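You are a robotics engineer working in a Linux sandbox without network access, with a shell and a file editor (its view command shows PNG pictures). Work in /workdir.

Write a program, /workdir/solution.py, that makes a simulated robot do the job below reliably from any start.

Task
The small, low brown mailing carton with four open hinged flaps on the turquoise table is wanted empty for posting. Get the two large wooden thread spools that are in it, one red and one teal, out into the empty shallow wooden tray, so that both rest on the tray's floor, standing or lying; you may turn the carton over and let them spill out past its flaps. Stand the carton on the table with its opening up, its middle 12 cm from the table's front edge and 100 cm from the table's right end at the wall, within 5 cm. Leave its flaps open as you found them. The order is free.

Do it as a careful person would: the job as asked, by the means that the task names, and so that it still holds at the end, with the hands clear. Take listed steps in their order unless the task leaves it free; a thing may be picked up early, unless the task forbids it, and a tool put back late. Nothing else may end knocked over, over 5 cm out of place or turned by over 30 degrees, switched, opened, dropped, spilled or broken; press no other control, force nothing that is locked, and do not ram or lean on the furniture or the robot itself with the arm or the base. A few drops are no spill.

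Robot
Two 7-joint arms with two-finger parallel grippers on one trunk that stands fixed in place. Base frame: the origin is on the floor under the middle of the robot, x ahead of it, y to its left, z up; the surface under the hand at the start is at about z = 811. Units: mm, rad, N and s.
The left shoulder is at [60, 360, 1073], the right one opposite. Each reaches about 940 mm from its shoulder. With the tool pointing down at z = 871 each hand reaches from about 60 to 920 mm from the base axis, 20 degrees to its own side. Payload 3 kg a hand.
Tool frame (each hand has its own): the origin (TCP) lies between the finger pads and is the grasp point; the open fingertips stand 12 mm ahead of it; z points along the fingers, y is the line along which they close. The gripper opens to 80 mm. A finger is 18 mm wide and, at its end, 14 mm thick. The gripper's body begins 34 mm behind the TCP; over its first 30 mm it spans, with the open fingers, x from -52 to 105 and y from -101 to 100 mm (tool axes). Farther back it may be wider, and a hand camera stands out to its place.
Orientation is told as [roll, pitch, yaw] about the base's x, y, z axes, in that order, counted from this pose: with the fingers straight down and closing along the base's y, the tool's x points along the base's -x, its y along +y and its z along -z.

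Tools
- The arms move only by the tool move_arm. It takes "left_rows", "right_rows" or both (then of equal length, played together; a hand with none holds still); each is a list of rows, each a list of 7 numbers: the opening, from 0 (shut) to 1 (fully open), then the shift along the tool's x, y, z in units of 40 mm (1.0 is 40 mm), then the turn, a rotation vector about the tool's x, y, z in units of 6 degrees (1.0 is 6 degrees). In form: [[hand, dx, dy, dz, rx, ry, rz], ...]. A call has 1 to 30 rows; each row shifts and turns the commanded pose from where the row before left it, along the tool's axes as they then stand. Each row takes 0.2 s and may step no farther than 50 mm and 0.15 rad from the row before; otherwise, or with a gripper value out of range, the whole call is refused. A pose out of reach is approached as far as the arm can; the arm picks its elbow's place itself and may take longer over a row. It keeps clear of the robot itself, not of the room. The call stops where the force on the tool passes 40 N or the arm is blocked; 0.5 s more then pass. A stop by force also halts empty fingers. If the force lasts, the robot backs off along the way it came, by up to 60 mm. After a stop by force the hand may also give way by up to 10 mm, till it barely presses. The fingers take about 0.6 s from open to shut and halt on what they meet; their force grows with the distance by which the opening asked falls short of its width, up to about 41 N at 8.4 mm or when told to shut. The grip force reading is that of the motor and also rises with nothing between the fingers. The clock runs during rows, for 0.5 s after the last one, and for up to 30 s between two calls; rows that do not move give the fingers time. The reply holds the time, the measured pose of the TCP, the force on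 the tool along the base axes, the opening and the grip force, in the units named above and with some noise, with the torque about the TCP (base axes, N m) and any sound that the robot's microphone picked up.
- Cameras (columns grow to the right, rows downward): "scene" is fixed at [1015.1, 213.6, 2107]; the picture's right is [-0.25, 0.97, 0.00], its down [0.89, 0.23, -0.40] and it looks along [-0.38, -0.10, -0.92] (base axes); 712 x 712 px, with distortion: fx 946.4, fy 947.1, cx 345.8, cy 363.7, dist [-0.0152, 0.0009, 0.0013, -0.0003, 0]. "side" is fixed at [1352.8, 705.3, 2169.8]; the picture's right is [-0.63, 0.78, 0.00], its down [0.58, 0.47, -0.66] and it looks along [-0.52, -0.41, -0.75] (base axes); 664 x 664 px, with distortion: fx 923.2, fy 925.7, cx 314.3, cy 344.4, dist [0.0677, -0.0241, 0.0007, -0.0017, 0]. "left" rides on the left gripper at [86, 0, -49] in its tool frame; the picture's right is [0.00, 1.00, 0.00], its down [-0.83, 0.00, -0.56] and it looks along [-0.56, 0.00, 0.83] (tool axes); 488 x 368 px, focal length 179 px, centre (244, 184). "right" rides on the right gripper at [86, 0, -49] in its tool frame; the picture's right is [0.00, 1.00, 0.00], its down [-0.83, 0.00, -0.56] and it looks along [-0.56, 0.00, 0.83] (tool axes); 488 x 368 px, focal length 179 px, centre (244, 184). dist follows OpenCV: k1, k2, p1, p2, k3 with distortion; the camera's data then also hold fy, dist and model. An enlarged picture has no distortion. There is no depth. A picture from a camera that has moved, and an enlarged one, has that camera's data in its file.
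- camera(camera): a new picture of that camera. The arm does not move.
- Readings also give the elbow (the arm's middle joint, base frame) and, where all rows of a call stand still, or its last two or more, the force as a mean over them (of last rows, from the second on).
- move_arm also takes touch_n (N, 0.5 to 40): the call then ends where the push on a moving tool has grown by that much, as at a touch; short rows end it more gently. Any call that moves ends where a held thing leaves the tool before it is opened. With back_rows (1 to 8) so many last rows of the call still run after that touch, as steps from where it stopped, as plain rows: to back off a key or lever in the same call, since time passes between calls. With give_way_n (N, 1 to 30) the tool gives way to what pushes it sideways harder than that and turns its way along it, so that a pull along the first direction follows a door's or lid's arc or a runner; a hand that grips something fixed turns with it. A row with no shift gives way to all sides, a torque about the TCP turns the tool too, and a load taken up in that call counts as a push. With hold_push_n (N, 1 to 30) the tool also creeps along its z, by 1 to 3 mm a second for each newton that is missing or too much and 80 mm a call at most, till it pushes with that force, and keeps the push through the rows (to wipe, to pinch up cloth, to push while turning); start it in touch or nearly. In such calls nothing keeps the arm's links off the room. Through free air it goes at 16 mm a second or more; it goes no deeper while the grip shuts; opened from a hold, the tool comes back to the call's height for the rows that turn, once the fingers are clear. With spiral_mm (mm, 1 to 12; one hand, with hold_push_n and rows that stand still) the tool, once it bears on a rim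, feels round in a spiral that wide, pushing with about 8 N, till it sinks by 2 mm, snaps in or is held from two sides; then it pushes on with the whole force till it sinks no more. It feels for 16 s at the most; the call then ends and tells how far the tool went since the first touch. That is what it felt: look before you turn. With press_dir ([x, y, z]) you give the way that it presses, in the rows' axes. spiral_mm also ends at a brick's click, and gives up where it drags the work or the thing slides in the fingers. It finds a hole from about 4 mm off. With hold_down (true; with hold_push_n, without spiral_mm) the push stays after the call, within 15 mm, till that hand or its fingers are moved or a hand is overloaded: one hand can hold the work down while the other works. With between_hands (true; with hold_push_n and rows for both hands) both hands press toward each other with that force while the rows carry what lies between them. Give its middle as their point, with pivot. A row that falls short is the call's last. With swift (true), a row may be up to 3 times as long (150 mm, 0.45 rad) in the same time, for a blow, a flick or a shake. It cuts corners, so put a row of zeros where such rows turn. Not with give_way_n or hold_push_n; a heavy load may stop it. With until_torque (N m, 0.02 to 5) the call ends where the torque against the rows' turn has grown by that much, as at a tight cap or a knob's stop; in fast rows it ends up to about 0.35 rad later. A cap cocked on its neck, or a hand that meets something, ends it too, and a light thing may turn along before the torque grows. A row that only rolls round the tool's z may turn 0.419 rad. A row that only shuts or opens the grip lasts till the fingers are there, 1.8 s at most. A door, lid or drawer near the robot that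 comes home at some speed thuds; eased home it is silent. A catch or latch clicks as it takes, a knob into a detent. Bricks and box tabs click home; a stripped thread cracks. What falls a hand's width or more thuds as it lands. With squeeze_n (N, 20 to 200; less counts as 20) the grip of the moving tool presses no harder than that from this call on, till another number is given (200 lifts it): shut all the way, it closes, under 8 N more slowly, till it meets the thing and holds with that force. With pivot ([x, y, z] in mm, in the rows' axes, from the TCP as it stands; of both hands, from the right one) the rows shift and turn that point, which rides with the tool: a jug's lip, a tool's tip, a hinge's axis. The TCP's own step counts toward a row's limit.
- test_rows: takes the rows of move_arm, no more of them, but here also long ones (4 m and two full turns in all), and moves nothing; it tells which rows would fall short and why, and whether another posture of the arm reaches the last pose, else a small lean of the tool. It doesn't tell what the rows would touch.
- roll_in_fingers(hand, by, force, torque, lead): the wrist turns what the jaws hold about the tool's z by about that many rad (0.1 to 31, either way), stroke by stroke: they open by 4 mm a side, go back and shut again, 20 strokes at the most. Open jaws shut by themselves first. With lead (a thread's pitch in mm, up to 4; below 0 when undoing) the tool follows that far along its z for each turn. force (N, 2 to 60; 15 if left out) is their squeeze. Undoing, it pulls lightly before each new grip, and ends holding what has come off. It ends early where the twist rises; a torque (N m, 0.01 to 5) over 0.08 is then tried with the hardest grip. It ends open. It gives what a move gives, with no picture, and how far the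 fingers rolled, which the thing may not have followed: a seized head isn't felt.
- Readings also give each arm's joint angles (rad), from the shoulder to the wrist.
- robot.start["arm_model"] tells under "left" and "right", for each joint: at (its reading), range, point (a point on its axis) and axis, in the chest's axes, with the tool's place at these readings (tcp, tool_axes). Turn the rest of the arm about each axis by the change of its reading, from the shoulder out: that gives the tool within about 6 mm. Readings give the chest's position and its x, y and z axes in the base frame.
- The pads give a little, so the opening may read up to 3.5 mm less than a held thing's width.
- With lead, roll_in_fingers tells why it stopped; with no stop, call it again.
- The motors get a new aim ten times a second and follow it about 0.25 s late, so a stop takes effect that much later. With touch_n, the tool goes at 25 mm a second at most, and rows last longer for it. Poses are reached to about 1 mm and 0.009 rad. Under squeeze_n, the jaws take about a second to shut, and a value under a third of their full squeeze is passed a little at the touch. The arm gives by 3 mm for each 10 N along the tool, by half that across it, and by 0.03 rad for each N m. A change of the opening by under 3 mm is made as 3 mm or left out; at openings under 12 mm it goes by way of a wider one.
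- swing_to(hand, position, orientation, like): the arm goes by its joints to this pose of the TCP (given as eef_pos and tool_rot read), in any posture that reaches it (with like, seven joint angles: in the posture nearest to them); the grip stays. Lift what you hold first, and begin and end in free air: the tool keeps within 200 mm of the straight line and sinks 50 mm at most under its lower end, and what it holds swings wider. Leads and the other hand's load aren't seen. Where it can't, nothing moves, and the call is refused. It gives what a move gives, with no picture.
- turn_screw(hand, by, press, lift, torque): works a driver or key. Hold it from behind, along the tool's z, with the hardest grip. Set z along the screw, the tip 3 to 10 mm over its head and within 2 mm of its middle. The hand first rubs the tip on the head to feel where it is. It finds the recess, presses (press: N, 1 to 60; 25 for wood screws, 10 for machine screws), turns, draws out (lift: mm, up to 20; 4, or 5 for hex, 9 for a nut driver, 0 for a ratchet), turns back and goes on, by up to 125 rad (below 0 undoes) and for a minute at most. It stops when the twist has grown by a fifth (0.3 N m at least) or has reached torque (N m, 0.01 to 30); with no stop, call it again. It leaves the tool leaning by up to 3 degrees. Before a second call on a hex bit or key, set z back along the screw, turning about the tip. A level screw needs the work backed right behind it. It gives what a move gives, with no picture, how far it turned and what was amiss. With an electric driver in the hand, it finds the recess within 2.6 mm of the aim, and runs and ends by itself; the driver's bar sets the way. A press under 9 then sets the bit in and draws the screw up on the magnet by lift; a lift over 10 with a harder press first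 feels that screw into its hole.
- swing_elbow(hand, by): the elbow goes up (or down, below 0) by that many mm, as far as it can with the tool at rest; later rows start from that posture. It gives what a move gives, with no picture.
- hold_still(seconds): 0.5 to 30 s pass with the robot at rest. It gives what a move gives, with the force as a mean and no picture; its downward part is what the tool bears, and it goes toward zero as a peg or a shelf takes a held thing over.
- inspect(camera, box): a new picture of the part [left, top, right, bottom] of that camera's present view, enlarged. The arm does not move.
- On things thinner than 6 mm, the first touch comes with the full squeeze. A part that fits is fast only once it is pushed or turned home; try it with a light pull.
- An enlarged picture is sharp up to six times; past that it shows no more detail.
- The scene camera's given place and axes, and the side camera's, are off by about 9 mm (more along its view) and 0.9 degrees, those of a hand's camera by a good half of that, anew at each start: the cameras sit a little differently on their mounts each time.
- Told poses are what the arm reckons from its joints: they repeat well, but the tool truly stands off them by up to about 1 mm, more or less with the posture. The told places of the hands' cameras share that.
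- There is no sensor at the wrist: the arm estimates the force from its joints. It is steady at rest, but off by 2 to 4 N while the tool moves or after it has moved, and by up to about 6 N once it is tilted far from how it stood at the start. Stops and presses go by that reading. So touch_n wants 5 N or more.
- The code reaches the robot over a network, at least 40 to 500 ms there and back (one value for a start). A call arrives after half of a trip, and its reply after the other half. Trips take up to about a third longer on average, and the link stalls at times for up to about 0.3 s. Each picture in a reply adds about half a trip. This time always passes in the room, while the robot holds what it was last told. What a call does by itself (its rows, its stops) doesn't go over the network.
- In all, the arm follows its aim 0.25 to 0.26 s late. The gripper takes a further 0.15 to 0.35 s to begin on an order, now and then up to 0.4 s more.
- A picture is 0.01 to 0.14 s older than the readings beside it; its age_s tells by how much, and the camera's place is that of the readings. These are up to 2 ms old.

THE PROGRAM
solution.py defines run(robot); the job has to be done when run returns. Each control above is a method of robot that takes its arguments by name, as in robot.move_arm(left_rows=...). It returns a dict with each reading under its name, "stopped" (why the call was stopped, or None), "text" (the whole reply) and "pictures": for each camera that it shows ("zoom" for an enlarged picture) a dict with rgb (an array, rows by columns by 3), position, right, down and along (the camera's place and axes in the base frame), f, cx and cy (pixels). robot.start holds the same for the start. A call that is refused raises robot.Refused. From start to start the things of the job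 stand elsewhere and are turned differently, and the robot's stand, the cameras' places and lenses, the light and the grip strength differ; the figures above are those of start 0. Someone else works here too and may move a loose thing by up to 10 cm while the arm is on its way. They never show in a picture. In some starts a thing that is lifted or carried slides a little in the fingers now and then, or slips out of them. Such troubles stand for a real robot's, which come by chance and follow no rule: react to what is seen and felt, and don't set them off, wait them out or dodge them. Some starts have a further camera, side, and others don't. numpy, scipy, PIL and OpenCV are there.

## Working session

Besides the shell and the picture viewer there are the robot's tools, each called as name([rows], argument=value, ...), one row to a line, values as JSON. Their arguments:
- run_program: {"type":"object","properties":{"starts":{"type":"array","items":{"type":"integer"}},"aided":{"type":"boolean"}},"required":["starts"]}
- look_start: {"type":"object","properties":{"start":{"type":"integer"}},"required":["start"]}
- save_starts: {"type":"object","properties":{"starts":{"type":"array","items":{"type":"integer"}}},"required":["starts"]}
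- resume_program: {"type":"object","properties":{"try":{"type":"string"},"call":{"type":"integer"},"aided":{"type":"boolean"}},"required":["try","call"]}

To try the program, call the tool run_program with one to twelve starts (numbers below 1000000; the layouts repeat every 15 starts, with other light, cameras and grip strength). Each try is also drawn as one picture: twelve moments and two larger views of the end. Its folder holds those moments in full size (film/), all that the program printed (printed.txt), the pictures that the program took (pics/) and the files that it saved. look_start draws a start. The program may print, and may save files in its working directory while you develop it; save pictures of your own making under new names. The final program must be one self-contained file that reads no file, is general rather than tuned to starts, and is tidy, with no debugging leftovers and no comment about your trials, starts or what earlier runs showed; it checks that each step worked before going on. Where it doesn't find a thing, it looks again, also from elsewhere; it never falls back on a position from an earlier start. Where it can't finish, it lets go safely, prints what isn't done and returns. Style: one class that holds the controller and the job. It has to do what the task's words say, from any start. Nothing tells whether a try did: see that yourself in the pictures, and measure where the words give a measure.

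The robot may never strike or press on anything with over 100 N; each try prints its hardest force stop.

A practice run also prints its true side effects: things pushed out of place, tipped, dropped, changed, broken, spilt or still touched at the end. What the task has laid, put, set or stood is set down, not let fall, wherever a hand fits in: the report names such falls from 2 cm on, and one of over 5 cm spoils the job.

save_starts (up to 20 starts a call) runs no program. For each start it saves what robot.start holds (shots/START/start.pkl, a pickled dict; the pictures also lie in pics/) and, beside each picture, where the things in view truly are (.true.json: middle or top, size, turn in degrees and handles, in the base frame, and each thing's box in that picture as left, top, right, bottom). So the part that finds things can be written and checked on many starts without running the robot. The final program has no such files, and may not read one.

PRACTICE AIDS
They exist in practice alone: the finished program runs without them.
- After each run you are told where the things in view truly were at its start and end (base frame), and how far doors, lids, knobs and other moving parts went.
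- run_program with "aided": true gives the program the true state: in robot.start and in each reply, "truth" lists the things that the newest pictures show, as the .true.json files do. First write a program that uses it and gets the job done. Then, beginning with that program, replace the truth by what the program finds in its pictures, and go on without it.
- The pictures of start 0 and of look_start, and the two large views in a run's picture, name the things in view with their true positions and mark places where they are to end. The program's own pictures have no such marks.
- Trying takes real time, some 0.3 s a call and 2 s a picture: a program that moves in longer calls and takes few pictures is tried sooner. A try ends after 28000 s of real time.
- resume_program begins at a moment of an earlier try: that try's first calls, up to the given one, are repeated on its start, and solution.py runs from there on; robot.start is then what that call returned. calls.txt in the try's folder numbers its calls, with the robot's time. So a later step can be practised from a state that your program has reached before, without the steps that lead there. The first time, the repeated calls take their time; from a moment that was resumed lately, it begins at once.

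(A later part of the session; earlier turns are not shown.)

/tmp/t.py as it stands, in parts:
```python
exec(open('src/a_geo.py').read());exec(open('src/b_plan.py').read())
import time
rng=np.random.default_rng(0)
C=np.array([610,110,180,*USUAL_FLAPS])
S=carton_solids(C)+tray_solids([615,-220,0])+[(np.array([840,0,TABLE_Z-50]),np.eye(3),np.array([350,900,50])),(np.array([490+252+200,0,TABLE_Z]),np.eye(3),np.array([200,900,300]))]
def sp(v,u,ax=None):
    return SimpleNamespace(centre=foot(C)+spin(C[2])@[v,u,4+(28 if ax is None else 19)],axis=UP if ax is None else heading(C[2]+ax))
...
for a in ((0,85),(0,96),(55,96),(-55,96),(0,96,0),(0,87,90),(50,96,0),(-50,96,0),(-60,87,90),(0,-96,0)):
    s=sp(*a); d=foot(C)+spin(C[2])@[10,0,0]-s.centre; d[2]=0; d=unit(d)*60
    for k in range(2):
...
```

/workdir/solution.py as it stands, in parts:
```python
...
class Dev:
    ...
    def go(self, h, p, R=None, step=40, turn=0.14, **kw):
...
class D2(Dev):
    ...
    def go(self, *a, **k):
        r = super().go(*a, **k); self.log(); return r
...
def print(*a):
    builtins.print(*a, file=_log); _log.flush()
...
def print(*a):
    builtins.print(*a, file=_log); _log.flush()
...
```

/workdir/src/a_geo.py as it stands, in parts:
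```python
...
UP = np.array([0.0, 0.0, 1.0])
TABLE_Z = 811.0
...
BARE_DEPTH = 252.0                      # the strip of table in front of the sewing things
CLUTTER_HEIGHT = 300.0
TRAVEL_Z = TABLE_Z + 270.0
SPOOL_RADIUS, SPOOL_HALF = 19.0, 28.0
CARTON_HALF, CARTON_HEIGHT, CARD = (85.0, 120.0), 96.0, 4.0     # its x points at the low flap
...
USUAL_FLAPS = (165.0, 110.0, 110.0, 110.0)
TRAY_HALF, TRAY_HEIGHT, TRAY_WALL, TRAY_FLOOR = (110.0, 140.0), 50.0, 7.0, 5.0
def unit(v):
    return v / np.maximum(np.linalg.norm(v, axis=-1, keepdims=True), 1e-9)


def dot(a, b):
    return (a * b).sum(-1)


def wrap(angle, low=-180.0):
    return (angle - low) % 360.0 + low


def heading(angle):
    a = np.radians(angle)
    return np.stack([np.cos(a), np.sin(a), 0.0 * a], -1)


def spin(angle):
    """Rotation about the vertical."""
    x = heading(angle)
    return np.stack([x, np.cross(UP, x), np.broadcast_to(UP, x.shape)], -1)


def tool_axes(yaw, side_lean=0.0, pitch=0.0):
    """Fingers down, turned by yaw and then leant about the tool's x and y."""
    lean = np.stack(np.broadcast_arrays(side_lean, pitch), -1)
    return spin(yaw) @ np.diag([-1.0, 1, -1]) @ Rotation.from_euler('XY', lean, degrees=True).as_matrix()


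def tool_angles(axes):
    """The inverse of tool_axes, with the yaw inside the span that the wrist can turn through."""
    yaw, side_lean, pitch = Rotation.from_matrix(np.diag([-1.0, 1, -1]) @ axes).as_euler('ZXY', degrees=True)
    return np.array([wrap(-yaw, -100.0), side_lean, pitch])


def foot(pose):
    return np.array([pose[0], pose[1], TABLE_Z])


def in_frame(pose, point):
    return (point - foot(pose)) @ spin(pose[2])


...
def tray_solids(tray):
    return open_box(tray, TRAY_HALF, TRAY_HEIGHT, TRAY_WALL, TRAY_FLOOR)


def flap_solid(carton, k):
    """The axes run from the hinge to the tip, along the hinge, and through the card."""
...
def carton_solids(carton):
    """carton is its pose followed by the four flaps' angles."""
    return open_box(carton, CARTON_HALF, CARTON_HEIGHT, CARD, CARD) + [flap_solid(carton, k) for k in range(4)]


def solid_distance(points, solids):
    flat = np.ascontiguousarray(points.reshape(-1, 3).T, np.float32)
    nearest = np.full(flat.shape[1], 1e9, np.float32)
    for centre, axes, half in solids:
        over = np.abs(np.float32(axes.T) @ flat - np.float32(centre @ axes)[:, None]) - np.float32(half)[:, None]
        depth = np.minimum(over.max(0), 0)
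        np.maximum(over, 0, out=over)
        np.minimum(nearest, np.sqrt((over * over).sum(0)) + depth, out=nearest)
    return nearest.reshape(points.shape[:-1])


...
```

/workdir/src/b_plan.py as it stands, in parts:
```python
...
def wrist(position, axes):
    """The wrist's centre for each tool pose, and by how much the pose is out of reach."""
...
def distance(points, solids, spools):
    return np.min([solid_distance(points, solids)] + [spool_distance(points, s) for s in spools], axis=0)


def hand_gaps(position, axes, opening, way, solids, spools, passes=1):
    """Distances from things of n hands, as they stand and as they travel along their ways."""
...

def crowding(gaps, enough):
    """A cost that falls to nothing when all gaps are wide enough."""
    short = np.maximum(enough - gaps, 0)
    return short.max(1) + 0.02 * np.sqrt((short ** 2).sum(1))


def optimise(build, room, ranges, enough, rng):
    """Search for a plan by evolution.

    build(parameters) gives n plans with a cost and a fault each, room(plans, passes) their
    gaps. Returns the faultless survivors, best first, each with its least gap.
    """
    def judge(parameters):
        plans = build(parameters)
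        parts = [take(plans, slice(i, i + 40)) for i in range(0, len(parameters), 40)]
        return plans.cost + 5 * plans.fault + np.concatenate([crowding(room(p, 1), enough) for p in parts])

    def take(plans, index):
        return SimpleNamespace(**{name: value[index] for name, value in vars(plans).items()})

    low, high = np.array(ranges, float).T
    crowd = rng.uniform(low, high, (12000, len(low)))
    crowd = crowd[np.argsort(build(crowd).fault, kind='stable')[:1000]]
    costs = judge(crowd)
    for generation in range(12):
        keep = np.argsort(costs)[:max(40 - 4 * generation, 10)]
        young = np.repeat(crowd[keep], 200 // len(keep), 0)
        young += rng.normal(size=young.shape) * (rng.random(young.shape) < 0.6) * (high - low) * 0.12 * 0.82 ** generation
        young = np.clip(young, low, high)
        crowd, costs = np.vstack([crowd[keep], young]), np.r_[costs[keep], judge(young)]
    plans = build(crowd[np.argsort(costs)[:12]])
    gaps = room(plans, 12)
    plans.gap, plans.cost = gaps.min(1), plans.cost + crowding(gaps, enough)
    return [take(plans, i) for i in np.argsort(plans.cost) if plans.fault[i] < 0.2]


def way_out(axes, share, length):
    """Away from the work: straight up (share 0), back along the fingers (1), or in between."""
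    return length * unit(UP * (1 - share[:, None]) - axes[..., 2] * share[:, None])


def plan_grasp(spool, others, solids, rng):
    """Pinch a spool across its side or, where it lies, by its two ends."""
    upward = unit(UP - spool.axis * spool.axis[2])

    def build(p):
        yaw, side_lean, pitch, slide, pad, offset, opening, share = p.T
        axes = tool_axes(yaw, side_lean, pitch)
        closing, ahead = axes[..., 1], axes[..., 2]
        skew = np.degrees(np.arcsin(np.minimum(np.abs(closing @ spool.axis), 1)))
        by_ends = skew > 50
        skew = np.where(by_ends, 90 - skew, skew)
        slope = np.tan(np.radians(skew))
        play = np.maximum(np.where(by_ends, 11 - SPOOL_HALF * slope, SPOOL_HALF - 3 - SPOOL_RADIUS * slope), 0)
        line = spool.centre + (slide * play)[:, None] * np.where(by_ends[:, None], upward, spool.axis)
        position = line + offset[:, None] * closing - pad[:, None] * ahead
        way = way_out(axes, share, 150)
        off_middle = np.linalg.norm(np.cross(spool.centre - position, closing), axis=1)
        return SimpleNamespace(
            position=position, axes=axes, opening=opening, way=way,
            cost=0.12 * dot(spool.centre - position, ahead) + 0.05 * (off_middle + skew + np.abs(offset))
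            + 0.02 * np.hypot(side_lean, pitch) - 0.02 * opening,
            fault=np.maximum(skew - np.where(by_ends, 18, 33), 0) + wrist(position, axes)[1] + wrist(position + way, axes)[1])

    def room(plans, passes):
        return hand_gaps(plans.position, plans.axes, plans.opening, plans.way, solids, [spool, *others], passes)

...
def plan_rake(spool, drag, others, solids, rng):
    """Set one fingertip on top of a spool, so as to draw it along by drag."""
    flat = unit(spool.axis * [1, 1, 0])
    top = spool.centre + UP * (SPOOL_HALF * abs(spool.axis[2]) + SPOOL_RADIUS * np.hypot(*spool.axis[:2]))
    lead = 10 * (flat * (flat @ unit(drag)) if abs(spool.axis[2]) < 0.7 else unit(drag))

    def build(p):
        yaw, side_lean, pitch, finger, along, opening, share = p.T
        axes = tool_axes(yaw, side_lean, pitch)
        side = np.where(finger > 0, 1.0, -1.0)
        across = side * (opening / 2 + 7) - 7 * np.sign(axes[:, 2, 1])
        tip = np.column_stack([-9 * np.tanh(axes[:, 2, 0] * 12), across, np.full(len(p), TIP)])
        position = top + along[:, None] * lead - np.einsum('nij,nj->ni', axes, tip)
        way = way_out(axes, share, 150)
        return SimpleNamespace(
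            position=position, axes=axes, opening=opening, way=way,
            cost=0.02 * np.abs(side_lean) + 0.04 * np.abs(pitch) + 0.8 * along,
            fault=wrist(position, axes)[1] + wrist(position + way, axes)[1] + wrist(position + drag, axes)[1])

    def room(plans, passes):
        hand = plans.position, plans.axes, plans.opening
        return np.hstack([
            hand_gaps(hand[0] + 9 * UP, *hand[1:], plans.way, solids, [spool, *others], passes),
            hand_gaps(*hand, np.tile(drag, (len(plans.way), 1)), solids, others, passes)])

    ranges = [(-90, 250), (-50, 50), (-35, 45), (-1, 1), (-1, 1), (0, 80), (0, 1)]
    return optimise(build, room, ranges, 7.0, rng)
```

```bash
cd /workdir; python3 - <<'EOF'
s=open('src/b_plan.py').read()
a=s.index("    low, high = np.array(ranges, float).T"); b=s.index("    gaps = room(plans, 12)")
s=s[:a]+'''    low, high = np.array(ranges, float).T
    crowd = rng.uniform(low, high, (12000, len(low)))
    crowd = crowd[np.argsort(build(crowd).fault, kind='stable')[:1200]]
    costs = judge(crowd)
    for generation in range(18):
        keep = np.argsort(costs)[:max(int(60 * 0.8 ** generation), 6)]
        crowd, costs = crowd[keep], costs[keep]
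        shape = len(keep), 240 // len(keep), len(low)
        change = rng.normal(size=shape) * (rng.random(shape) < 0.5) * rng.random((*shape[:2], 1))
        young = np.clip(crowd[:, None] + change * (high - low) * 0.25 * 0.89 ** generation, low, high)
        young_costs = judge(young.reshape(-1, len(low))).reshape(shape[:2])
        best = np.arange(len(keep)), young_costs.argmin(1)
        crowd = np.where((young_costs[best] < costs)[:, None], young[best], crowd)
        costs = np.minimum(costs, young_costs[best])
    plans = build(crowd)
'''+s[b:]
open('src/b_plan.py','w').write(s)
s=open('src/a_geo.py').read()
s=s.replace('''def solid_distance(''','''def funnel_solids(carton):
    """The carton for a hand that enters it: walls and flaps are filled out from behind."""
    floor, *plates = carton_solids(carton)
    behind = [[25.0, 0, 0]] * 4 + [[0, 0, -25.0]] * 4
    return [floor] + [(centre + axes @ b, axes, half + np.abs(b)) for (centre, axes, half), b in zip(plates, behind)]


def solid_distance(''')
open('src/a_geo.py','w').write(s)
EOF
sed -i 's/^S=carton_solids(C)/S=funnel_solids(C)/' /tmp/t.py; sed -i 's/^def sp(v/print([np.round(s[0]) for s in S[5:9]])\ndef sp(v/' /tmp/t.py; python3 /tmp/t.py
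```

```text
[array([478., 110., 896.]), array([610., -48., 934.]), array([733., 110., 939.]), array([610., 268., 934.])]
grasp (28, 0) [(-28, 0)] gap 8.0 cost 0.4 [-17.   0.  18.] w 80 [27. -1. 42.] [ 0.1 -0.   1. ] 1.3s
grasp (28, 0) [(-28, 0)] gap 8.0 cost 0.5 [-19.  -0.  18.] w 77 [28. -1. 42.] [ 0.1 -0.   1. ] 1.3s
grasp (-28, 0) [(28, 0)] gap 8.1 cost 2.6 [210.  -0.  25.] w 79 [-20.  -9.  50.] [-0.3 -0.2  0.9] 1.3s
grasp (-28, 0) [(28, 0)] gap 8.0 cost 2.6 [150.  -0.  28.] w 80 [-27.   5.  54.] [-0.  0.  1.] 1.3s
grasp (-28, 0) [] gap 8.0 cost -0.1 [167.   1.  35.] w 72 [-29.   5.  35.] [-0.4  0.1  0.9] 1.1s
grasp (-28, 0) [] gap 8.3 cost 0.2 [161.   3.  33.] w 67 [-27.   5.  35.] [-0.2  0.1  1. ] 1.2s
grasp (17, 75) [] gap 6.4 cost 5.3 [131. -27.  22.] w 67 [14. 70. 47.] [0.  0.1 1. ] 1.1s
grasp (17, 75) [] gap 7.2 cost 4.8 [129. -26.  26.] w 66 [14. 69. 50.] [0.  0.2 1. ] 1.2s
grasp (17, -75) [] gap 5.7 cost 5.4 [230.  27.  21.] w 64 [ 17. -72.  44.] [ 0.  -0.1  1. ] 1.2s
grasp (17, -75) [] gap 5.7 cost 5.4 [228.  27.  21.] w 64 [ 16. -71.  44.] [ 0.  -0.2  1. ] 1.1s
grasp (-17, 75) [] gap 4.5 cost 6.6 [138. -25.  45.] w 62 [-15.  71.  42.] [-0.1  0.3  1. ] 1.1s
grasp (-17, 75) [] gap 4.7 cost 6.6 [44. 30. 15.] w 62 [-16.  72.  44.] [-0.   0.2  1. ] 1.1s
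grasp (-17, -75) [] gap 4.8 cost 6.7 [-43. -27.  16.] w 69 [-13. -69.  44.] [-0.1 -0.3  1. ] 1.1s
grasp (-17, -75) [] gap 4.8 cost 7.3 [-43. -27.  16.] w 70 [-11. -68.  46.] [-0.1 -0.4  0.9] 1.1s
grasp (-17, 75) [(-28, 0)] gap 4.7 cost 7.5 [44. 24. 15.] w 71 [-11.  67.  49.] [-0.1  0.4  0.9] 1.3s
grasp (-17, 75) [(-28, 0)] gap 5.5 cost 6.7 [43. 26. 15.] w 63 [-13.  69.  49.] [-0.   0.2  1. ] 1.3s
grasp (0, 0, 0) [] gap 6.3 cost 1.7 [-0. -1. 22.] w 63 [ 4. -5. 26.] [ 0. -0.  1.] 1.1s
grasp (0, 0, 0) [] gap 8.1 cost -0.5 [ 0. -0. 25.] w 77 [23. -0. 28.] [0. 0. 1.] 1.1s
grasp (0, 0, 90) [] gap 7.9 cost 1.4 [-3. -3. 16.] w 80 [-2. -2. 37.] [ 0.1 -0.   1. ] 1.1s
grasp (0, 0, 90) [] gap 5.6 cost 2.8 [ 0. -0. 18.] w 71 [-1. -1. 30.] [0. 0. 1.] 1.1s
grasp (0, 0, 45) [] gap 4.3 cost 5.1 [204.   4.  17.] w 80 [ 3. -7. 29.] [-0.2 -0.1  1. ] 1.1s
grasp (0, 0, 45) [] gap 6.6 cost 2.5 [197.  -1.  25.] w 67 [-9. -9. 26.] [0. 0. 1.] 1.1s
grasp (0, 35, 0) [] gap 3.0 cost 6.7 [171.  -6.  20.] w 80 [-2. 18. 27.] [-0.1  0.   1. ] 1.1s
grasp (0, 35, 0) [] gap 3.3 cost 6.4 [156.  -6.  27.] w 79 [-9. 26. 28.] [-0.2  0.1  1. ] 1.1s
grasp (0, 35, 90) [] gap 0.5 cost 9.8 [170. -12.  21.] w 79 [ 1. 28. 29.] [-0.  0.  1.] 1.0s
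grasp (0, 35, 90) [] gap -1.4 cost 11.0 [165.  -9.  23.] w 80 [-1. 28. 22.] [-0.1  0.1  1. ] 1.0s
grasp (0, 55, 0) [] gap -1.7 cost 12.5 [149. -18.  28.] w 60 [-7. 52. 26.] [-0.2  0.4  0.9] 1.0s
grasp (0, 55, 0) [] gap -1.7 cost 12.3 [146. -15.  30.] w 75 [-7. 52. 27.] [-0.3  0.4  0.8] 1.0s
grasp (55, 0, 90) [] gap 7.1 cost 0.7 [-1.  0. 32.] w 80 [55.  4. 26.] [ 0.1 -0.   1. ] 1.1s
grasp (55, 0, 90) [] gap 8.1 cost -0.1 [ 0. -0. 31.] w 80 [53.  1. 27.] [ 0. -0.  1.] 1.1s
grasp (-55, 0, 90) [] gap 6.0 cost 2.4 [ -0.   2. -32.] w 75 [-54.  -0.  28.] [0. 0. 1.] 1.1s
grasp (-55, 0, 90) [] gap 4.5 cost 3.8 [  0.   1. -30.] w 78 [-53.   3.  25.] [-0.  0.  1.] 1.0s
grasp (-55, 0) [] gap 8.0 cost 0.0 [ -1.   3. -35.] w 74 [-58.   3.  37.] [0. 0. 1.] 1.1s
grasp (-55, 0) [] gap 8.1 cost 0.8 [ -0.  -4. -33.] w 76 [-57.  -8.  41.] [-0. -0.  1.] 1.1s
rake (0, 85) gap 5.7 cost 3.0 [141.   3.  33.] w 70 [-30.  44.  78.] [-0.2  0.1  1. ] 1.8s
rake (0, 85) gap 6.1 cost 2.8 [142.   3.  30.] w 67 [-29.  42.  78.] [-0.3  0.2  0.9] 1.9s
rake (0, 96) gap 4.5 cost 5.0 [140.   4.  39.] w 72 [-30.  48.  78.] [-0.4  0.3  0.9] 1.8s
rake (0, 96) gap 2.7 cost 6.8 [138.   1.  42.] w 63 [-29.  55.  76.] [0. 0. 1.] 1.9s
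rake (55, 96) gap 3.0 cost 6.0 [140. -19.  19.] w 73 [22. 61. 62.] [-0.   0.3  1. ] 1.9s
rake (55, 96) gap 3.0 cost 6.2 [-57.  35. -12.] w 72 [ 76. 110. 100.] [0.1 0.2 1. ] 2.0s
rake (-55, 96) gap 1.2 cost 7.7 [28. 46. -2.] w 3 [-54.  91.  80.] [-0.1  0.2  1. ] 2.0s
rake (-55, 96) gap -1.1 cost 9.8 [35. 36.  9.] w 35 [-37.  81.  60.] [-0.1  0.3  1. ] 2.0s
rake (0, 96, 0) gap -7.7 cost 18.2 [136. -25.  41.] w 25 [-11.  82.  50.] [-0.1  0.3  1. ] 2.1s
rake (0, 96, 0) gap -12.1 cost 21.7 [140. -25.  40.] w 41 [-16.  76.  47.] [-0.3  0.6  0.8] 2.0s
rake (0, 87, 90) gap 0.0 cost 9.5 [35. 36. 17.] w 12 [-0. 87. 65.] [-0.   0.3  1. ] 2.0s
rake (0, 87, 90) gap 0.1 cost 9.5 [129. -23.  36.] w 1 [ 6. 85. 62.] [-0.  0.  1.] 1.9s
rake (50, 96, 0) gap -0.2 cost 8.8 [136. -28.  21.] w 47 [32. 79. 44.] [0.  0.1 1. ] 1.9s
rake (50, 96, 0) gap -0.2 cost 9.1 [130. -27.  22.] w 27 [36. 87. 49.] [0.1 0.3 0.9] 1.9s
rake (-50, 96, 0) gap -1.4 cost 11.5 [41. 37. 18.] w 5 [-34.  91.  52.] [-0.   0.1  1. ] 2.0s
rake (-50, 96, 0) gap -4.6 cost 14.6 [37. 35. 17.] w 26 [-31.  84.  46.] [-0.   0.1  1. ] 2.0s
rake (-60, 87, 90) gap -6.0 cost 15.9 [39. 32.  8.] w 28 [-43.  81.  46.] [-0.1  0.1  1. ] 1.9s
rake (-60, 87, 90) gap -8.4 cost 17.8 [35. 50.  5.] w 0 [-56.  95.  61.] [-0.   0.1  1. ] 1.9s
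rake (0, -96, 0) gap -0.7 cost 9.9 [ 89. -16. -28.] w 50 [ 33. -99.  67.] [ 0.2 -0.5  0.8] 1.9s
rake (0, -96, 0) gap -36.6 cost 47.2 [ 12. -44.  12.] w 3 [  3. -85.  51.] [ 0.2 -0.4  0.9] 2.0s
```

```bash
cd /workdir; python3 - <<'EOF'
s=open('src/b_plan.py').read()
a=s.index("def crowding("); b=s.index("def way_out(")
s=s[:a]+'''def optimise(build, room, ranges, enough, rng):
    """Search for a plan by damped least squares from many random beginnings.

    build(parameters) gives n plans, each with flaws (to be kept small) and a fault (to be
    nil); room(plans, passes) gives their gaps, which are to be at least enough.
    Returns the faultless plans, best first, each with its least gap.
    """
    low, high = np.array(ranges, float).T

    def plans_at(phases):
        return build(low + (high - low) * (1 + np.sin(phases)) / 2)

    def residuals(phases):
        flat, parts = phases.reshape(-1, len(low)), []
        for i in range(0, len(flat), 50):
            plans = plans_at(flat[i:i + 50])
            parts.append(np.column_stack([np.maximum(enough - room(plans, 1), 0) ** 2 / 4, plans.flaws, 20 * plans.fault]))
        return np.vstack(parts).reshape(*phases.shape[:-1], -1)

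    crowd = np.arcsin(rng.uniform(-0.98, 0.98, (12000, len(low))))
    crowd = crowd[np.argsort(plans_at(crowd).fault, kind='stable')[:1000]]
    errors, identity = residuals(crowd), np.eye(len(low))
    for generation in range(18):
        keep = np.argsort(dot(errors, errors))[:max(int(60 * 0.8 ** generation), 6)]
        crowd, errors = crowd[keep], errors[keep]
        slopes = (residuals(crowd[:, None] + 0.004 * identity) - errors[:, None]) / 0.004
        normal, push = slopes @ slopes.transpose(0, 2, 1), slopes @ errors[..., None]
        scale = dot(errors, errors)[:, None, None] * identity + 1e-6 * identity
        steps = np.stack([-gain * np.linalg.solve(normal + damping * scale, push)[..., 0]
                          for gain, damping in ((1.7, 0.5), (1.5, 3), (1.3, 20), (1, 200))], 1)
        trials = np.concatenate([crowd[:, None], crowd[:, None] + steps], 1)
        results = np.concatenate([errors[:, None], residuals(trials[:, 1:])], 1)
        best = np.arange(len(crowd)), dot(results, results).argmin(1)
        crowd, errors = trials[best], results[best]
    plans = plans_at(crowd)
    plans.gap, plans.cost = room(plans, 12).min(1), dot(errors, errors)
    plans.cost += np.maximum(enough - plans.gap, 0) ** 4 / 8
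    return [SimpleNamespace(**{name: value[i] for name, value in vars(plans).items()})
            for i in np.argsort(plans.cost) if plans.fault[i] < 1]


'''+s[b:]
s=s.replace('''            cost=0.12 * dot(spool.centre - position, ahead) + 0.05 * (off_middle + skew + np.abs(offset))
            + 0.02 * np.hypot(side_lean, pitch) - 0.02 * opening,
''','''            flaws=np.column_stack([off_middle / 10, (pad + 3) / 5, skew / 10, offset / 8, side_lean / 25, pitch / 20,
                                   (opening - 80) / 30]),
''')
s=s.replace('''            cost=0.02 * np.abs(side_lean) + 0.04 * np.abs(pitch) + 0.8 * along,
''','''            flaws=np.column_stack([side_lean / 30, pitch / 20, along + 0.5]),
''')
s=s.replace("lead = 10 * (flat * (flat @ unit(drag)) if abs(spool.axis[2]) < 0.7 else unit(drag))","lead = 22 * flat * (flat @ unit(drag)) if abs(spool.axis[2]) < 0.7 else 12 * unit(drag)")
open('src/b_plan.py','w').write(s)
EOF
sed -i 's/d=unit(d)\*60/d=unit(d)*40/' /tmp/t.py; python3 /tmp/t.py
```

```text
[array([478., 110., 896.]), array([610., -48., 934.]), array([733., 110., 939.]), array([610., 268., 934.])]
grasp (28, 0) [(-28, 0)] gap 7.2 cost 1.7 [-23.   1.  17.] w 78 [28. -1. 41.] [ 0.1 -0.   1. ] 1.2s
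grasp (28, 0) [(-28, 0)] gap 7.2 cost 1.7 [24. -1. 17.] w 79 [29.  1. 41.] [0. 0. 1.] 1.2s
grasp (-28, 0) [(28, 0)] gap 7.0 cost 6.0 [214.  -9.  23.] w 77 [-27.  -2.  50.] [-0. -0.  1.] 1.2s
grasp (-28, 0) [(28, 0)] gap 7.0 cost 6.1 [214.  -9.  23.] w 72 [-27.  -2.  50.] [-0. -0.  1.] 1.2s
grasp (-28, 0) [] gap 7.2 cost 3.2 [165.   3.  34.] w 74 [-29.   2.  34.] [-0.4  0.1  0.9] 1.0s
grasp (-28, 0) [] gap 7.3 cost 3.2 [165.   3.  34.] w 75 [-29.   2.  34.] [-0.4  0.1  0.9] 1.0s
grasp (17, 75) [] gap 6.8 cost 14.0 [131. -22.  20.] w 59 [15. 71. 52.] [0.  0.2 1. ] 0.9s
grasp (17, 75) [] gap 6.3 cost 15.4 [131. -23.  21.] w 60 [15. 71. 51.] [0.  0.1 1. ] 1.0s
grasp (17, -75) [] gap 6.6 cost 14.0 [229.  22.  20.] w 59 [ 15. -72.  51.] [ 0.  -0.2  1. ] 1.0s
grasp (17, -75) [] gap 6.6 cost 14.0 [229.  22.  20.] w 59 [ 15. -71.  51.] [ 0.  -0.2  1. ] 0.9s
grasp (-17, 75) [] gap 5.9 cost 20.5 [44. 27. 16.] w 61 [-15.  70.  51.] [-0.   0.2  1. ] 0.9s
grasp (-17, 75) [] gap 5.9 cost 20.9 [44. 27. 16.] w 62 [-14.  70.  50.] [-0.  0.  1.] 1.0s
grasp (-17, -75) [] gap 5.9 cost 20.7 [-44. -28.  17.] w 62 [-15. -70.  49.] [-0.1 -0.4  0.9] 0.9s
grasp (-17, -75) [] gap 5.9 cost 21.2 [-44. -28.  18.] w 68 [-13. -68.  48.] [-0.1 -0.4  0.9] 1.0s
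grasp (-17, 75) [(-28, 0)] gap 5.9 cost 20.5 [44. 27. 16.] w 61 [-15.  70.  51.] [-0.   0.1  1. ] 1.1s
grasp (-17, 75) [(-28, 0)] gap 5.9 cost 20.5 [44. 27. 16.] w 61 [-15.  70.  51.] [-0.   0.1  1. ] 1.1s
grasp (0, 0, 0) [] gap 7.1 cost 4.0 [180.  -0.  24.] w 76 [-7. -0. 26.] [-0. -0.  1.] 0.9s
grasp (0, 0, 0) [] gap 6.8 cost 4.2 [180.  -0.  24.] w 74 [-7.  0. 26.] [-0. -0.  1.] 0.9s
grasp (0, 0, 90) [] gap 7.3 cost 3.0 [ 0. -0. 17.] w 76 [-0.  1. 35.] [ 0. -0.  1.] 0.9s
grasp (0, 0, 90) [] gap 7.3 cost 2.7 [-0.  0. 17.] w 77 [-0.  0. 35.] [ 0.1 -0.   1. ] 0.9s
grasp (0, 0, 45) [] gap 6.4 cost 12.4 [201.   3.  23.] w 71 [-6. -7. 28.] [-0. -0.  1.] 0.9s
grasp (0, 0, 45) [] gap 5.6 cost 16.1 [199.   0.  24.] w 77 [-8. -6. 26.] [-0.1 -0.   1. ] 0.9s
grasp (0, 35, 0) [] gap 4.4 cost 83.0 [154.  -5.  29.] w 80 [-16.  27.  28.] [-0.2  0.1  1. ] 0.9s
grasp (0, 35, 0) [] gap 4.3 cost 83.5 [154.  -4.  29.] w 80 [-17.  26.  28.] [-0.3  0.2  1. ] 0.9s
grasp (0, 35, 90) [] gap 1.1 cost 1182.1 [170. -12.  20.] w 80 [ 1. 27. 30.] [-0.1  0.   1. ] 0.9s
grasp (0, 35, 90) [] gap 1.1 cost 1188.1 [170. -12.  20.] w 80 [ 1. 27. 30.] [-0.1  0.1  1. ] 0.9s
grasp (0, 55, 0) [] gap -1.2 cost 2769.6 [145. -18.  33.] w 59 [-9. 55. 29.] [-0.  0.  1.] 0.9s
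grasp (0, 55, 0) [] gap -1.2 cost 2793.7 [145. -19.  32.] w 58 [-9. 55. 29.] [-0.1  0.2  1. ] 1.0s
grasp (55, 0, 90) [] gap 7.6 cost 2.7 [ 0. -0. 31.] w 72 [56.  0. 28.] [0.1 0.  1. ] 0.9s
grasp (55, 0, 90) [] gap 7.5 cost 2.7 [ 0.  0. 30.] w 78 [56.  1. 28.] [0.1 0.  1. ] 0.9s
grasp (-55, 0, 90) [] gap 6.9 cost 4.7 [ -1.   5. -34.] w 75 [-55.   0.  31.] [-0.  0.  1.] 0.9s
grasp (-55, 0, 90) [] gap 6.8 cost 4.7 [ -1.   5. -34.] w 79 [-55.   0.  31.] [-0.  0.  1.] 0.9s
grasp (-55, 0) [] gap 7.5 cost 3.0 [ -0.  -0. -33.] w 78 [-56.  -0.  37.] [-0.  0.  1.] 0.9s
grasp (-55, 0) [] gap 7.5 cost 3.0 [ -0.  -0. -33.] w 78 [-56.   0.  37.] [-0. -0.  1.] 0.9s
rake (0, 85) gap 1.7 cost 97.7 [197. -24.   6.] w 75 [ 5. 48. 56.] [-0.2  0.3  0.9] 1.5s
rake (0, 85) gap 6.1 cost 2.1 [-72.   7. -18.] w 22 [21. 90. 77.] [0.  0.3 1. ] 1.5s
rake (0, 96) gap 4.4 cost 7.8 [23. 22. 13.] w 72 [21. 55. 59.] [0.  0.3 1. ] 1.5s
rake (0, 96) gap 4.3 cost 9.3 [195. -32.   8.] w 50 [ 2. 61. 58.] [-0.2  0.4  0.9] 1.5s
rake (55, 96) gap 5.9 cost 2.4 [141. -20.  16.] w 77 [22. 62. 60.] [-0.   0.2  1. ] 1.5s
rake (55, 96) gap 5.9 cost 2.4 [141. -21.  16.] w 74 [23. 63. 60.] [0.  0.1 1. ] 1.4s
rake (-55, 96) gap 4.5 cost 7.1 [32. 24.  9.] w 80 [-23.  58.  56.] [-0.   0.3  1. ] 1.5s
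rake (-55, 96) gap 4.9 cost 8.4 [40. 33. 11.] w 7 [-37.  82.  69.] [-0.1  0.2  1. ] 1.5s
rake (0, 96, 0) gap -5.3 cost 2906.5 [142. -29.  40.] w 33 [-13.  78.  47.] [-0.2  0.5  0.8] 1.5s
rake (0, 96, 0) gap -5.2 cost 2817.5 [142. -29.  40.] w 32 [-13.  79.  47.] [-0.2  0.6  0.8] 1.5s
rake (0, 87, 90) gap 5.2 cost 4.9 [31. 36. 12.] w 20 [-1. 82. 67.] [-0.1  0.3  0.9] 1.4s
rake (0, 87, 90) gap 3.4 cost 24.8 [195. -42.  11.] w 24 [-8. 80. 69.] [-0.3  0.5  0.8] 1.5s
rake (50, 96, 0) gap 3.5 cost 47.9 [135. -33.  27.] w 38 [24. 81. 44.] [0.  0.2 1. ] 1.5s
rake (50, 96, 0) gap 3.7 cost 45.7 [135. -33.  28.] w 36 [24. 81. 45.] [0.  0.1 1. ] 1.5s
rake (-50, 96, 0) gap 2.0 cost 185.9 [43. 38. 21.] w 0 [-29.  92.  53.] [-0.   0.2  1. ] 1.5s
rake (-50, 96, 0) gap 1.8 cost 213.9 [40. 39. 20.] w 0 [-29.  92.  53.] [-0.   0.2  1. ] 1.5s
rake (-60, 87, 90) gap -7.1 cost 5272.8 [ 28.  32. -17.] w 13 [-58.  56.  51.] [-0.4  0.2  0.9] 1.5s
rake (-60, 87, 90) gap -7.1 cost 5278.2 [ 28.  32. -17.] w 12 [-58.  56.  51.] [-0.2  0.1  1. ] 1.5s
rake (0, -96, 0) gap -26.5 cost 156604.6 [224.  31.  33.] w 0 [ -5. -91.  55.] [-0.1 -0.5  0.9] 1.5s
rake (0, -96, 0) gap -26.7 cost 161265.6 [225.  31.  33.] w 0 [ -4. -91.  55.] [-0.1 -0.7  0.7] 1.5s
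```

```bash
cd /workdir; cat >> src/b_plan.py <<'EOF'


def edge_points(solids, step):
    """Points along the twelve edges of each solid, with the edges' directions and solids."""
    points, directions, owners = [], [], []
    for index, (centre, axes, half) in enumerate(solids):
        for k in range(3):
            count = int(2 * half[k] / step)
            line = centre + np.outer((np.arange(count) + 0.5) * 2 / max(count, 1) - 1, half[k] * axes[:, k])
            for a, b in ((-1, -1), (-1, 1), (1, -1), (1, 1)):
                points.append(line + a * half[k - 1] * axes[:, k - 1] + b * half[k - 2] * axes[:, k - 2])
                directions.append(np.tile(axes[:, k], (count, 1)))
                owners += [index] * count
    return np.vstack(points), np.vstack(directions), np.array(owners)


def plan_slide(carton, goal, solids, spools, least_x):
    """Poses that take the carton to the goal over the table, with a detour where it needs room."""
    start = carton[:3]
    goal = np.array([*goal[:2], start[2] + wrap(goal[2] - start[2])])
    outline = in_frame(carton, edge_points(carton_solids(carton), 12)[0])
    options = []
    for detour in np.array([(x, y, 0) for x in range(0, -61, -15) for y in (0, 25, 50, 90)], float):
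        corners = [start, start + detour, goal + detour, goal]
        legs = [np.linspace(a, b, int(np.ceil(np.linalg.norm((b - a) * [1, 1, 3]) / 14)) + 1)[1:]
                for a, b in zip(corners, corners[1:])]
        path = np.vstack([start, *legs])
        gaps = np.array([distance(foot(p) + outline @ spin(p[2]).T, solids, spools).min() for p in path])
        if gaps.min() >= min(8, gaps[0] - 1, gaps[-1] - 1) and path[:, 0].min() >= min(least_x, start[0]):
            options.append(path)
    return min(options, key=len, default=None)


def carried(path, position, axes):
    """The poses of a hand that goes along with the carton."""
    turns = spin(path[:, 2] - path[0, 2])
    return np.array([foot(p) for p in path]) + turns @ (position - foot(path[0])), turns @ axes


def plan_flap_grips(carton, path, solids, spools):
    """Ways of holding an upright flap from above all along the path, best first."""
    plans = []
    for k in range(4):
        centre, frame, half = flap_solid(carton, k)
        rise, along, _ = frame.T
        if rise[2] < 0.6:
            continue
        for flip, shift, pitch in np.array(np.meshgrid([-1, 1], [-50, 0, 50], [-25, 0, 25])).reshape(3, -1).T:
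            axes = np.column_stack([flip * along, flip * np.cross(along, rise), -rise])
            axes = axes @ Rotation.from_euler('y', pitch, degrees=True).as_matrix()
            position = centre + (half[0] - 14) * rise + shift * along
            positions, frames = carried(path, position, axes)
            ways = 70 * carried(path, position, frame)[1][..., 0]
            opening = np.full(len(path), FLAP_OPENING)
            yaws = [tool_angles(f)[0] for f in frames]
            if np.ptp(yaws) > 200 or (wrist(positions, frames)[1] + wrist(positions + ways, frames)[1]).any():
                continue
            own = hand_gaps(positions[:1], frames[:1], opening[:1], ways[:1], carton_solids(carton), [], 4).min()
            other = hand_gaps(positions[::2], frames[::2], opening[::2], ways[::2], solids, spools).min()
            if own > 6 and other > 0:
                plans.append(SimpleNamespace(
                    position=position, axes=axes, opening=FLAP_OPENING, way=ways[0], flap=k,
                    cost=abs(shift) / 50 + abs(pitch) / 25 + max(20 - other, 0) / 8))
    return sorted(plans, key=lambda plan: plan.cost)


def plan_setting(held, tray, others, solids, rng):
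    """Where and how to set down what the hand holds (held: the spool in the tool's axes)."""
    def build(p):
        x, y, yaw = p.T
        axes = spin(yaw) @ held.level
        centre = foot(tray) + np.column_stack([x, y, np.full(len(p), TRAY_FLOOR + held.height)]) @ spin(tray[2]).T
        position = centre - axes @ held.centre
        way = np.outer(TRAVEL_Z - position[:, 2], UP)
        near = [np.maximum(85 - np.linalg.norm(centre - s.centre, axis=1), 0) / 4 for s in others]
        return SimpleNamespace(
            position=position, axes=axes, opening=np.full(len(p), 64.0), way=way, centre=centre,
            flaws=np.column_stack([x / 40, y / 60, wrap(yaw - held.yaw) / 45, *near]),
            fault=wrist(position, axes)[1] + wrist(position + way, axes)[1])

    def room(plans, passes):
        column = plans.centre[:, None] + np.linspace(0, 1, 12)[:, None] * plans.way[:, None]
        walls = [s for s in solids if s[0][2] + s[2][2] > TABLE_Z + 20]
        return np.hstack([hand_gaps(plans.position, plans.axes, plans.opening, plans.way, walls, others, passes),
                          distance(column, walls, others) - SPOOL_HALF])

    reach = np.array(TRAY_HALF) - TRAY_WALL - 45
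    return optimise(build, room, [(-reach[0], reach[0]), (-reach[1], reach[1]), (-90, 250)], 14.0, rng)
EOF
sed -i 's/^TIP = 12.0 .*/&\nFLAP_OPENING = 44.0/' src/b_plan.py
cat > src/d_job.py <<'EOF'
class Job:
    def __init__(self, robot):
        self.robot = robot
        self.reading = robot.start
        self.opening = {hand: min(robot.start[hand + '_width'], 80.0) for hand in ('left', 'right')}
        self.rng = np.random.default_rng(0)
        self.edge = self.end = self.tray = self.carton = None
        self.spools = []

    # Moving

    def pose(self, hand='right'):
        turn = Rotation.from_euler('xyz', self.reading[hand + '_tool_rot']).as_matrix()
        return np.array(self.reading[hand + '_eef_pos'], float), turn @ tool_axes(0.0)

    def rows(self, poses, hand='right'):
        poses = [self.pose(hand), *poses]
        return [[self.opening[hand] / 80, *map(float, (b - a) @ old / 40),
                 *map(float, Rotation.from_matrix(old.T @ new).as_rotvec(degrees=True) / 6)]
                for (a, old), (b, new) in zip(poses, poses[1:])]

    def line(self, start, position, axes, step=45.0):
        """Poses from start on a straight line, turning the way round that the wrist can go."""
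        first, last = tool_angles(start[1]), tool_angles(axes)
        count = int(np.ceil(max(np.linalg.norm(position - start[0]) / step, np.abs(last - first).sum() / 8, 1)))
        return [(start[0] + (position - start[0]) * s, tool_axes(*(first + (last - first) * s)))
                for s in np.arange(1, count + 1) / count]

    def follow(self, poses, hand='right', **options):
        """Go through the poses, one row each. Returns whether the way was gone to its end."""
        for i in range(0, len(poses), 30):
            self.reading = self.robot.move_arm(**{hand + '_rows': self.rows(poses[i:i + 30], hand)}, **options)
            if self.reading['stopped']:
                return False
        return np.linalg.norm(self.pose(hand)[0] - poses[-1][0]) < 8

    def move(self, position, axes=None, step=45.0, hand='right', **options):
        start = self.pose(hand)
        return self.follow(self.line(start, position, start[1] if axes is None else axes, step), hand, **options)

    def route(self, position, axes):
        """Up to the travelling height, across, and down."""
        poses = [self.pose()]
        start = poses[0][0]
        height = max(TRAVEL_Z, min(start[2], position[2]))
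        for corner, frame in ((start + UP * max(height - start[2], 0), poses[0][1]),
                              (position + UP * max(height - position[2], 0), axes), (position, axes)):
            if np.linalg.norm(corner - poses[-1][0]) > 0.5 or frame is not poses[-1][1]:
                poses += self.line(poses[-1], corner, frame)
        return poses[1:]

    def grip(self, opening):
        """Set the jaws and return the width that they come to."""
        self.opening['right'] = float(opening)
        self.follow([self.pose()])
        return self.reading['right_width']

    def reachable(self, poses):
        return 'every row is in reach' in self.robot.test_rows(right_rows=self.rows(poses))['text']

    # The room

    def surroundings(self):
        """The things behind the bare strip of the table, and the tray."""
        clutter = np.array([self.edge + BARE_DEPTH + 250, 0, TABLE_Z]), np.eye(3), np.array([250, 1500, CLUTTER_HEIGHT])
        return [clutter, *tray_solids(self.tray)]

    def table(self):
        return np.array([self.edge + 500, 0, TABLE_Z - 100]), np.eye(3), np.array([500, 1500, 100])

    def in_carton(self, spool):
        return (np.abs(in_frame(self.carton, spool.centre)) < [*CARTON_HALF, CARTON_HEIGHT]).all()

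    def in_tray(self, spool):
        return (np.abs(in_frame(self.tray, spool.centre)) < [*TRAY_HALF, TRAY_FLOOR + SPOOL_HALF + 8]).all()

    def obstacles(self, spool):
        carton = funnel_solids(self.carton) if self.in_carton(spool) else carton_solids(self.carton)
        return [self.table(), *self.surroundings(), *carton]

    def first_reachable(self, plans, least_gap):
        for plan in [plan for plan in plans if plan.gap >= least_gap][:3]:
            above = plan.position + plan.way, plan.axes
            if self.reachable(self.route(*above)[1::2] + [above] + self.line(above, plan.position, plan.axes)):
                return plan
        return None

    # The steps

    def approach(self, plan, last):
        """Come along the plan's way till last mm are left."""
        self.opening['right'] = float(plan.opening)
        return (self.follow(self.route(plan.position + plan.way, plan.axes))
                and self.move(plan.position + last * unit(plan.way), plan.axes, 25))

    def pick(self, spool, plan):
        if not self.approach(plan, 45):
            return False
        if not self.still_there(spool):
            self.move(plan.position + plan.way, plan.axes)
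            return False
        if self.move(plan.position, plan.axes, touch_n=7) and self.grip(0) > 25:
            return self.move(plan.position + plan.way, plan.axes, 25) and self.reading['right_width'] > 25
        self.grip(plan.opening)
        self.move(plan.position + plan.way, plan.axes)
        return False

    def held(self, spool, plan):
        """How the spool lies in the jaws, which turn it square to themselves."""
        axis, centre = spool.axis @ plan.axes, (spool.centre - plan.position) @ plan.axes
        axis = unit(axis * ([0, 1, 0] if abs(axis[1]) > 0.77 else [1, 0, 1]))
        standing = abs(axis[2]) > 0.7
        down = np.sign(axis[2]) * axis if standing else unit(UP - axis * axis[2])
        pitch = np.clip(np.degrees(np.arctan2(-down[0], down[2])), -40, 40) if standing or abs(axis[0]) > 0.5 else 20.0
        return SimpleNamespace(centre=centre * [1, 0, 1], level=tool_axes(0.0, 0.0, pitch), yaw=tool_angles(plan.axes)[0],
                               height=SPOOL_HALF if standing else SPOOL_RADIUS)

    def set_down(self, held, others):
        solids = [*self.surroundings(), *carton_solids(self.carton)]
        plan = self.first_reachable(plan_setting(held, self.tray, others, solids, self.rng), 6)
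        if not self.follow(self.route(plan.position + 25 * UP, plan.axes)):
            self.grip(80)
            self.move(self.pose()[0] * [1, 1, 0] + TRAVEL_Z * UP)
            return False
        self.move(plan.position - 12 * UP, plan.axes, touch_n=5)
        self.grip(plan.opening)
        return self.move(plan.position + plan.way, plan.axes)

    def slide_carton(self, goal):
        outside = [s for s in self.spools if not self.in_carton(s)]
        path = plan_slide(self.carton, goal, self.surroundings(), outside, self.edge + 55)
        if path is None:
            return False
        for plan in plan_flap_grips(self.carton, path, self.surroundings(), outside)[:6]:
            above = plan.position + plan.way, plan.axes
            along = list(zip(*carried(path, plan.position, plan.axes)))
            if self.reachable([*self.route(*above)[2::3], above, *along[::max(len(along) // 12, 1)], along[-1]]):
                break
        else:
            return False
        self.note('flap', plan.flap, tool_angles(plan.axes), plan.cost, len(path))
        self.approach(plan, 45)
        done = self.move(plan.position, plan.axes, touch_n=7) and self.grip(0) > 1.5 and self.follow(along[1:])
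        self.grip(plan.opening)
        position, axes = self.pose()
        self.move(position + axes @ (plan.way @ plan.axes))
        return done
EOF
cat > src/x_aided.py <<'EOF'
np.set_printoptions(precision=1, suppress=True, linewidth=200)
_log = open('log.txt', 'w')


def named(reply, name):
    return [t for t in reply.get('truth', []) if t['name'] == name]


class Aided(Job):
    seen = None

    def note(self, *a):
        print(*a, file=_log, flush=True)

    def follow(self, poses, hand='right', **options):
        ok = super().follow(poses, hand, **options)
        p, R = self.pose(hand)
        r = self.reading
        self.note('  go', hand[0], p, tool_angles(R), 'err', p - poses[-1][0], 'w', r[hand + '_width'], 'F', r[hand + '_contact_force'], 't', r['clock'],
                  (r['stopped'] or '')[:90], 'THUD' if 'thud' in r['text'] else '')
        s = self.state(r)
        if s != self.seen: self.note('      truth', s)
        self.seen = s
        return ok

    def state(self, r):
        out = [t['centre'] + [t['yaw'], t['tilt']] for t in named(r, 'large wooden thread spool')]
        out += ['C'] + [t['centre'] + [t['yaw'], t['tilt']] for t in named(r, 'mailing carton')]
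        return str(out + [round(t['now']) for n in ('front', 'right', 'back', 'left') for t in named(r, 'mailing carton %s flap' % n)]).replace('.0', '')

    def look(self):
        r = self.reading
        T = named(r, 'turquoise table top')[0]['top']
        self.edge, self.end = T[0] - 350, T[1] - 700
        t = [t for t in named(r, 'wool tray') if 'top' in t][0]
        self.tray = np.array([*t['top'][:2], t['yaw'] + 90])
        c = named(r, 'mailing carton')[0]
        old = USUAL_FLAPS if self.carton is None else self.carton[3:]
        flaps = [(named(r, 'mailing carton %s flap' % n) or [{'now': o}])[0]['now'] for n, o in zip(('front', 'right', 'back', 'left'), old)]
        self.carton = np.array([*c['centre'][:2], c['yaw'] - 90, *flaps])
        self.spools = [SimpleNamespace(centre=np.array(t['centre']), axis=UP if t['tilt'] < 45 else heading(t['yaw'] + 0.0), t=t) for t in named(r, 'large wooden thread spool')]

    def still_there(self, spool):
        self.reading = self.robot.hold_still(seconds=1.0)
        self.look()
        return any(np.linalg.norm(s.centre - spool.centre) < 2.5 for s in self.spools)

    def fetch(self):
        self.look()
        options = []
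        for s in self.spools:
            if not self.in_tray(s):
                others = [o for o in self.spools if o is not s]
                plans = plan_grasp(s, others, self.obstacles(s), self.rng)
                self.note('spool', in_frame(self.carton, s.centre), s.axis, [(round(p.gap, 1), round(p.cost, 1), tool_angles(p.axes)) for p in plans[:3]])
                plan = self.first_reachable(plans, 3.5)
                if plan: options.append((plan.cost, s, others, plan))
        if not options: return None
        _, s, others, plan = min(options, key=lambda o: o[0])
        self.note('PICK', s.centre, plan.position, tool_angles(plan.axes), plan.opening, plan.gap)
        if self.pick(s, plan):
            return self.held(s, plan), others
        self.grip(80)
        return False
EOF
cat > src/x_t1.py <<'EOF'
def run(robot):
    j = Aided(robot)
    j.move(np.array([330, 560, 1220.0]), tool_axes(0.0), hand='left')
    j.look()
    j.note('WORKPOSE', j.slide_carton([j.edge + 100, j.tray[1] + 270, -90]))
    for i in range(6):
        got = j.fetch()
        if got is None: break
        if got: j.set_down(*got)
    j.look()
    j.note('GOAL', j.slide_carton([j.edge + 120, j.end + 1000, 180]), j.edge + 120, j.end + 1000)
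EOF
cat src/a_geo.py src/b_plan.py src/d_job.py src/x_aided.py src/x_t1.py > solution.py
```

```text
(no output)
```

run_program(starts=[8], aided=true)

```text
start 8: the program ran to its end; ended at 76 s after 40 calls; force stops 0; side effects: none; picture: runs/008_start8/film.png
truly, at the start (base frame, mm): large wooden thread spool middle [688.0, 60.0, 843.0], turned -90.0 degrees; wool tray top [665.0, -270.0, 816.0], turned -90.0 degrees; large wooden thread spool middle [632.0, 60.0, 843.0], turned -90.0 degrees; mailing carton middle [660.0, 60.0, 859.0], turned -90.0 degrees; turquoise table top top [890.0, -100.0, 811.0], turned -90.0 degrees; mailing carton left flap middle [660.0, 194.0, 943.0], turned to 110.0 degrees (shut 0.0, open 170.0); mailing carton right flap middle [660.0, -75.0, 943.0], turned to 110.0 degrees (shut 0.0, open 170.0); white carton front flap middle [875.0, -346.0, 1042.0], turned to 62.0 degrees (shut 0.0, open 170.0); mailing carton front flap middle [534.0, 60.0, 919.0], turned to 165.2 degrees (shut 0.0, open 170.0); wool tray middle [665.0, -270.0, 836.0], turned -90.0 degrees; cream sewing machine pattern dial middle [829.0, 142.0, 991.0], turned to 0.0 degrees (shut 0.0, open 90.0); mailing carton back flap middle [760.0, 60.0, 948.0], turned to 110.0 degrees (shut 0.0, open 170.0); white carton left flap middle [965.0, -257.0, 984.0], turned to -0.0 degrees (shut 0.0, open 170.0); small plastic thread spool middle [890.0, 225.0, 1072.0], turned -11.0 degrees; cream sewing machine start button middle [845.0, 382.0, 1011.0], slid to -0.0 (shut 0.0, open 4.0); cream sewing machine stitch length dial middle [829.0, 142.0, 916.0], turned to 90.0 degrees (shut 0.0, open 180.0)
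truly, at the end (base frame, mm): large wooden thread spool middle [665.0, -353.0, 844.0], turned -123.0 degrees; wool tray top [665.0, -270.0, 816.0], turned -90.0 degrees; large wooden thread spool middle [665.0, -268.0, 844.0], turned -90.0 degrees; mailing carton middle [658.0, 201.0, 859.0], turned -90.0 degrees; turquoise table top top [890.0, -100.0, 811.0], turned -90.0 degrees; mailing carton right flap middle [659.0, 67.0, 943.0], turned to 109.8 degrees (shut 0.0, open 170.0); cream sewing machine pattern dial middle [829.0, 142.0, 991.0], turned to 0.0 degrees (shut 0.0, open 90.0); mailing carton back flap middle [758.0, 202.0, 948.0], turned to 110.0 degrees (shut 0.0, open 170.0); cream sewing machine stitch length dial middle [829.0, 142.0, 916.0], turned to 90.0 degrees (shut 0.0, open 180.0); cream sewing machine handwheel middle [890.0, 80.0, 991.0], turned to 0.0 degrees (shut 0.0, open 360.0); mailing carton front flap middle [532.0, 200.0, 919.0], turned to 165.5 degrees (shut 0.0, open 170.0); cream sewing machine power switch middle [801.0, 115.0, 837.0], turned to -0.0 degrees (shut 0.0, open 40.0); quilt block middle [850.0, -10.0, 813.0], turned -90.0 degrees; small plastic thread spool middle [890.0, 225.0, 1072.0], turned -11.0 degrees; mailing carton left flap middle [657.0, 336.0, 943.0], turned to 110.0 degrees (shut 0.0, open 170.0); cream sewing machine middle [890.0, 260.0, 935.0], turned -90.0 degrees
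truly, parts that move: mailing carton left flap turns from 0 (shut) to 170 (open) degrees: 110 at the start, 110 to 110 on the way, 110 at the end; mailing carton right flap turns from 0 (shut) to 170 (open) degrees: 110 at the start, 109.7 to 110 on the way, 109.8 at the end; white carton front flap turns from 0 (shut) to 170 (open) degrees: 62 at the start, 62 to 62 on the way, 62 at the end; mailing carton front flap turns from 0 (shut) to 170 (open) degrees: 165.2 at the start, 165.2 to 165.5 on the way, 165.5 at the end; cream sewing machine pattern dial turns from 0 (shut) to 90 (open) degrees: 0 at the start, 0 to 0 on the way, 0 at the end; mailing carton back flap turns from 0 (shut) to 170 (open) degrees: 110 at the start, 110 to 110 on the way, 110 at the end; white carton left flap turns from 0 (shut) to 170 (open) degrees: -0 at the start, -0 to -0 on the way, -0 at the end; cream sewing machine start button slides from 0 (shut) to 4 (open) mm: -0 at the start, -0 to -0 on the way, -0 at the end
```

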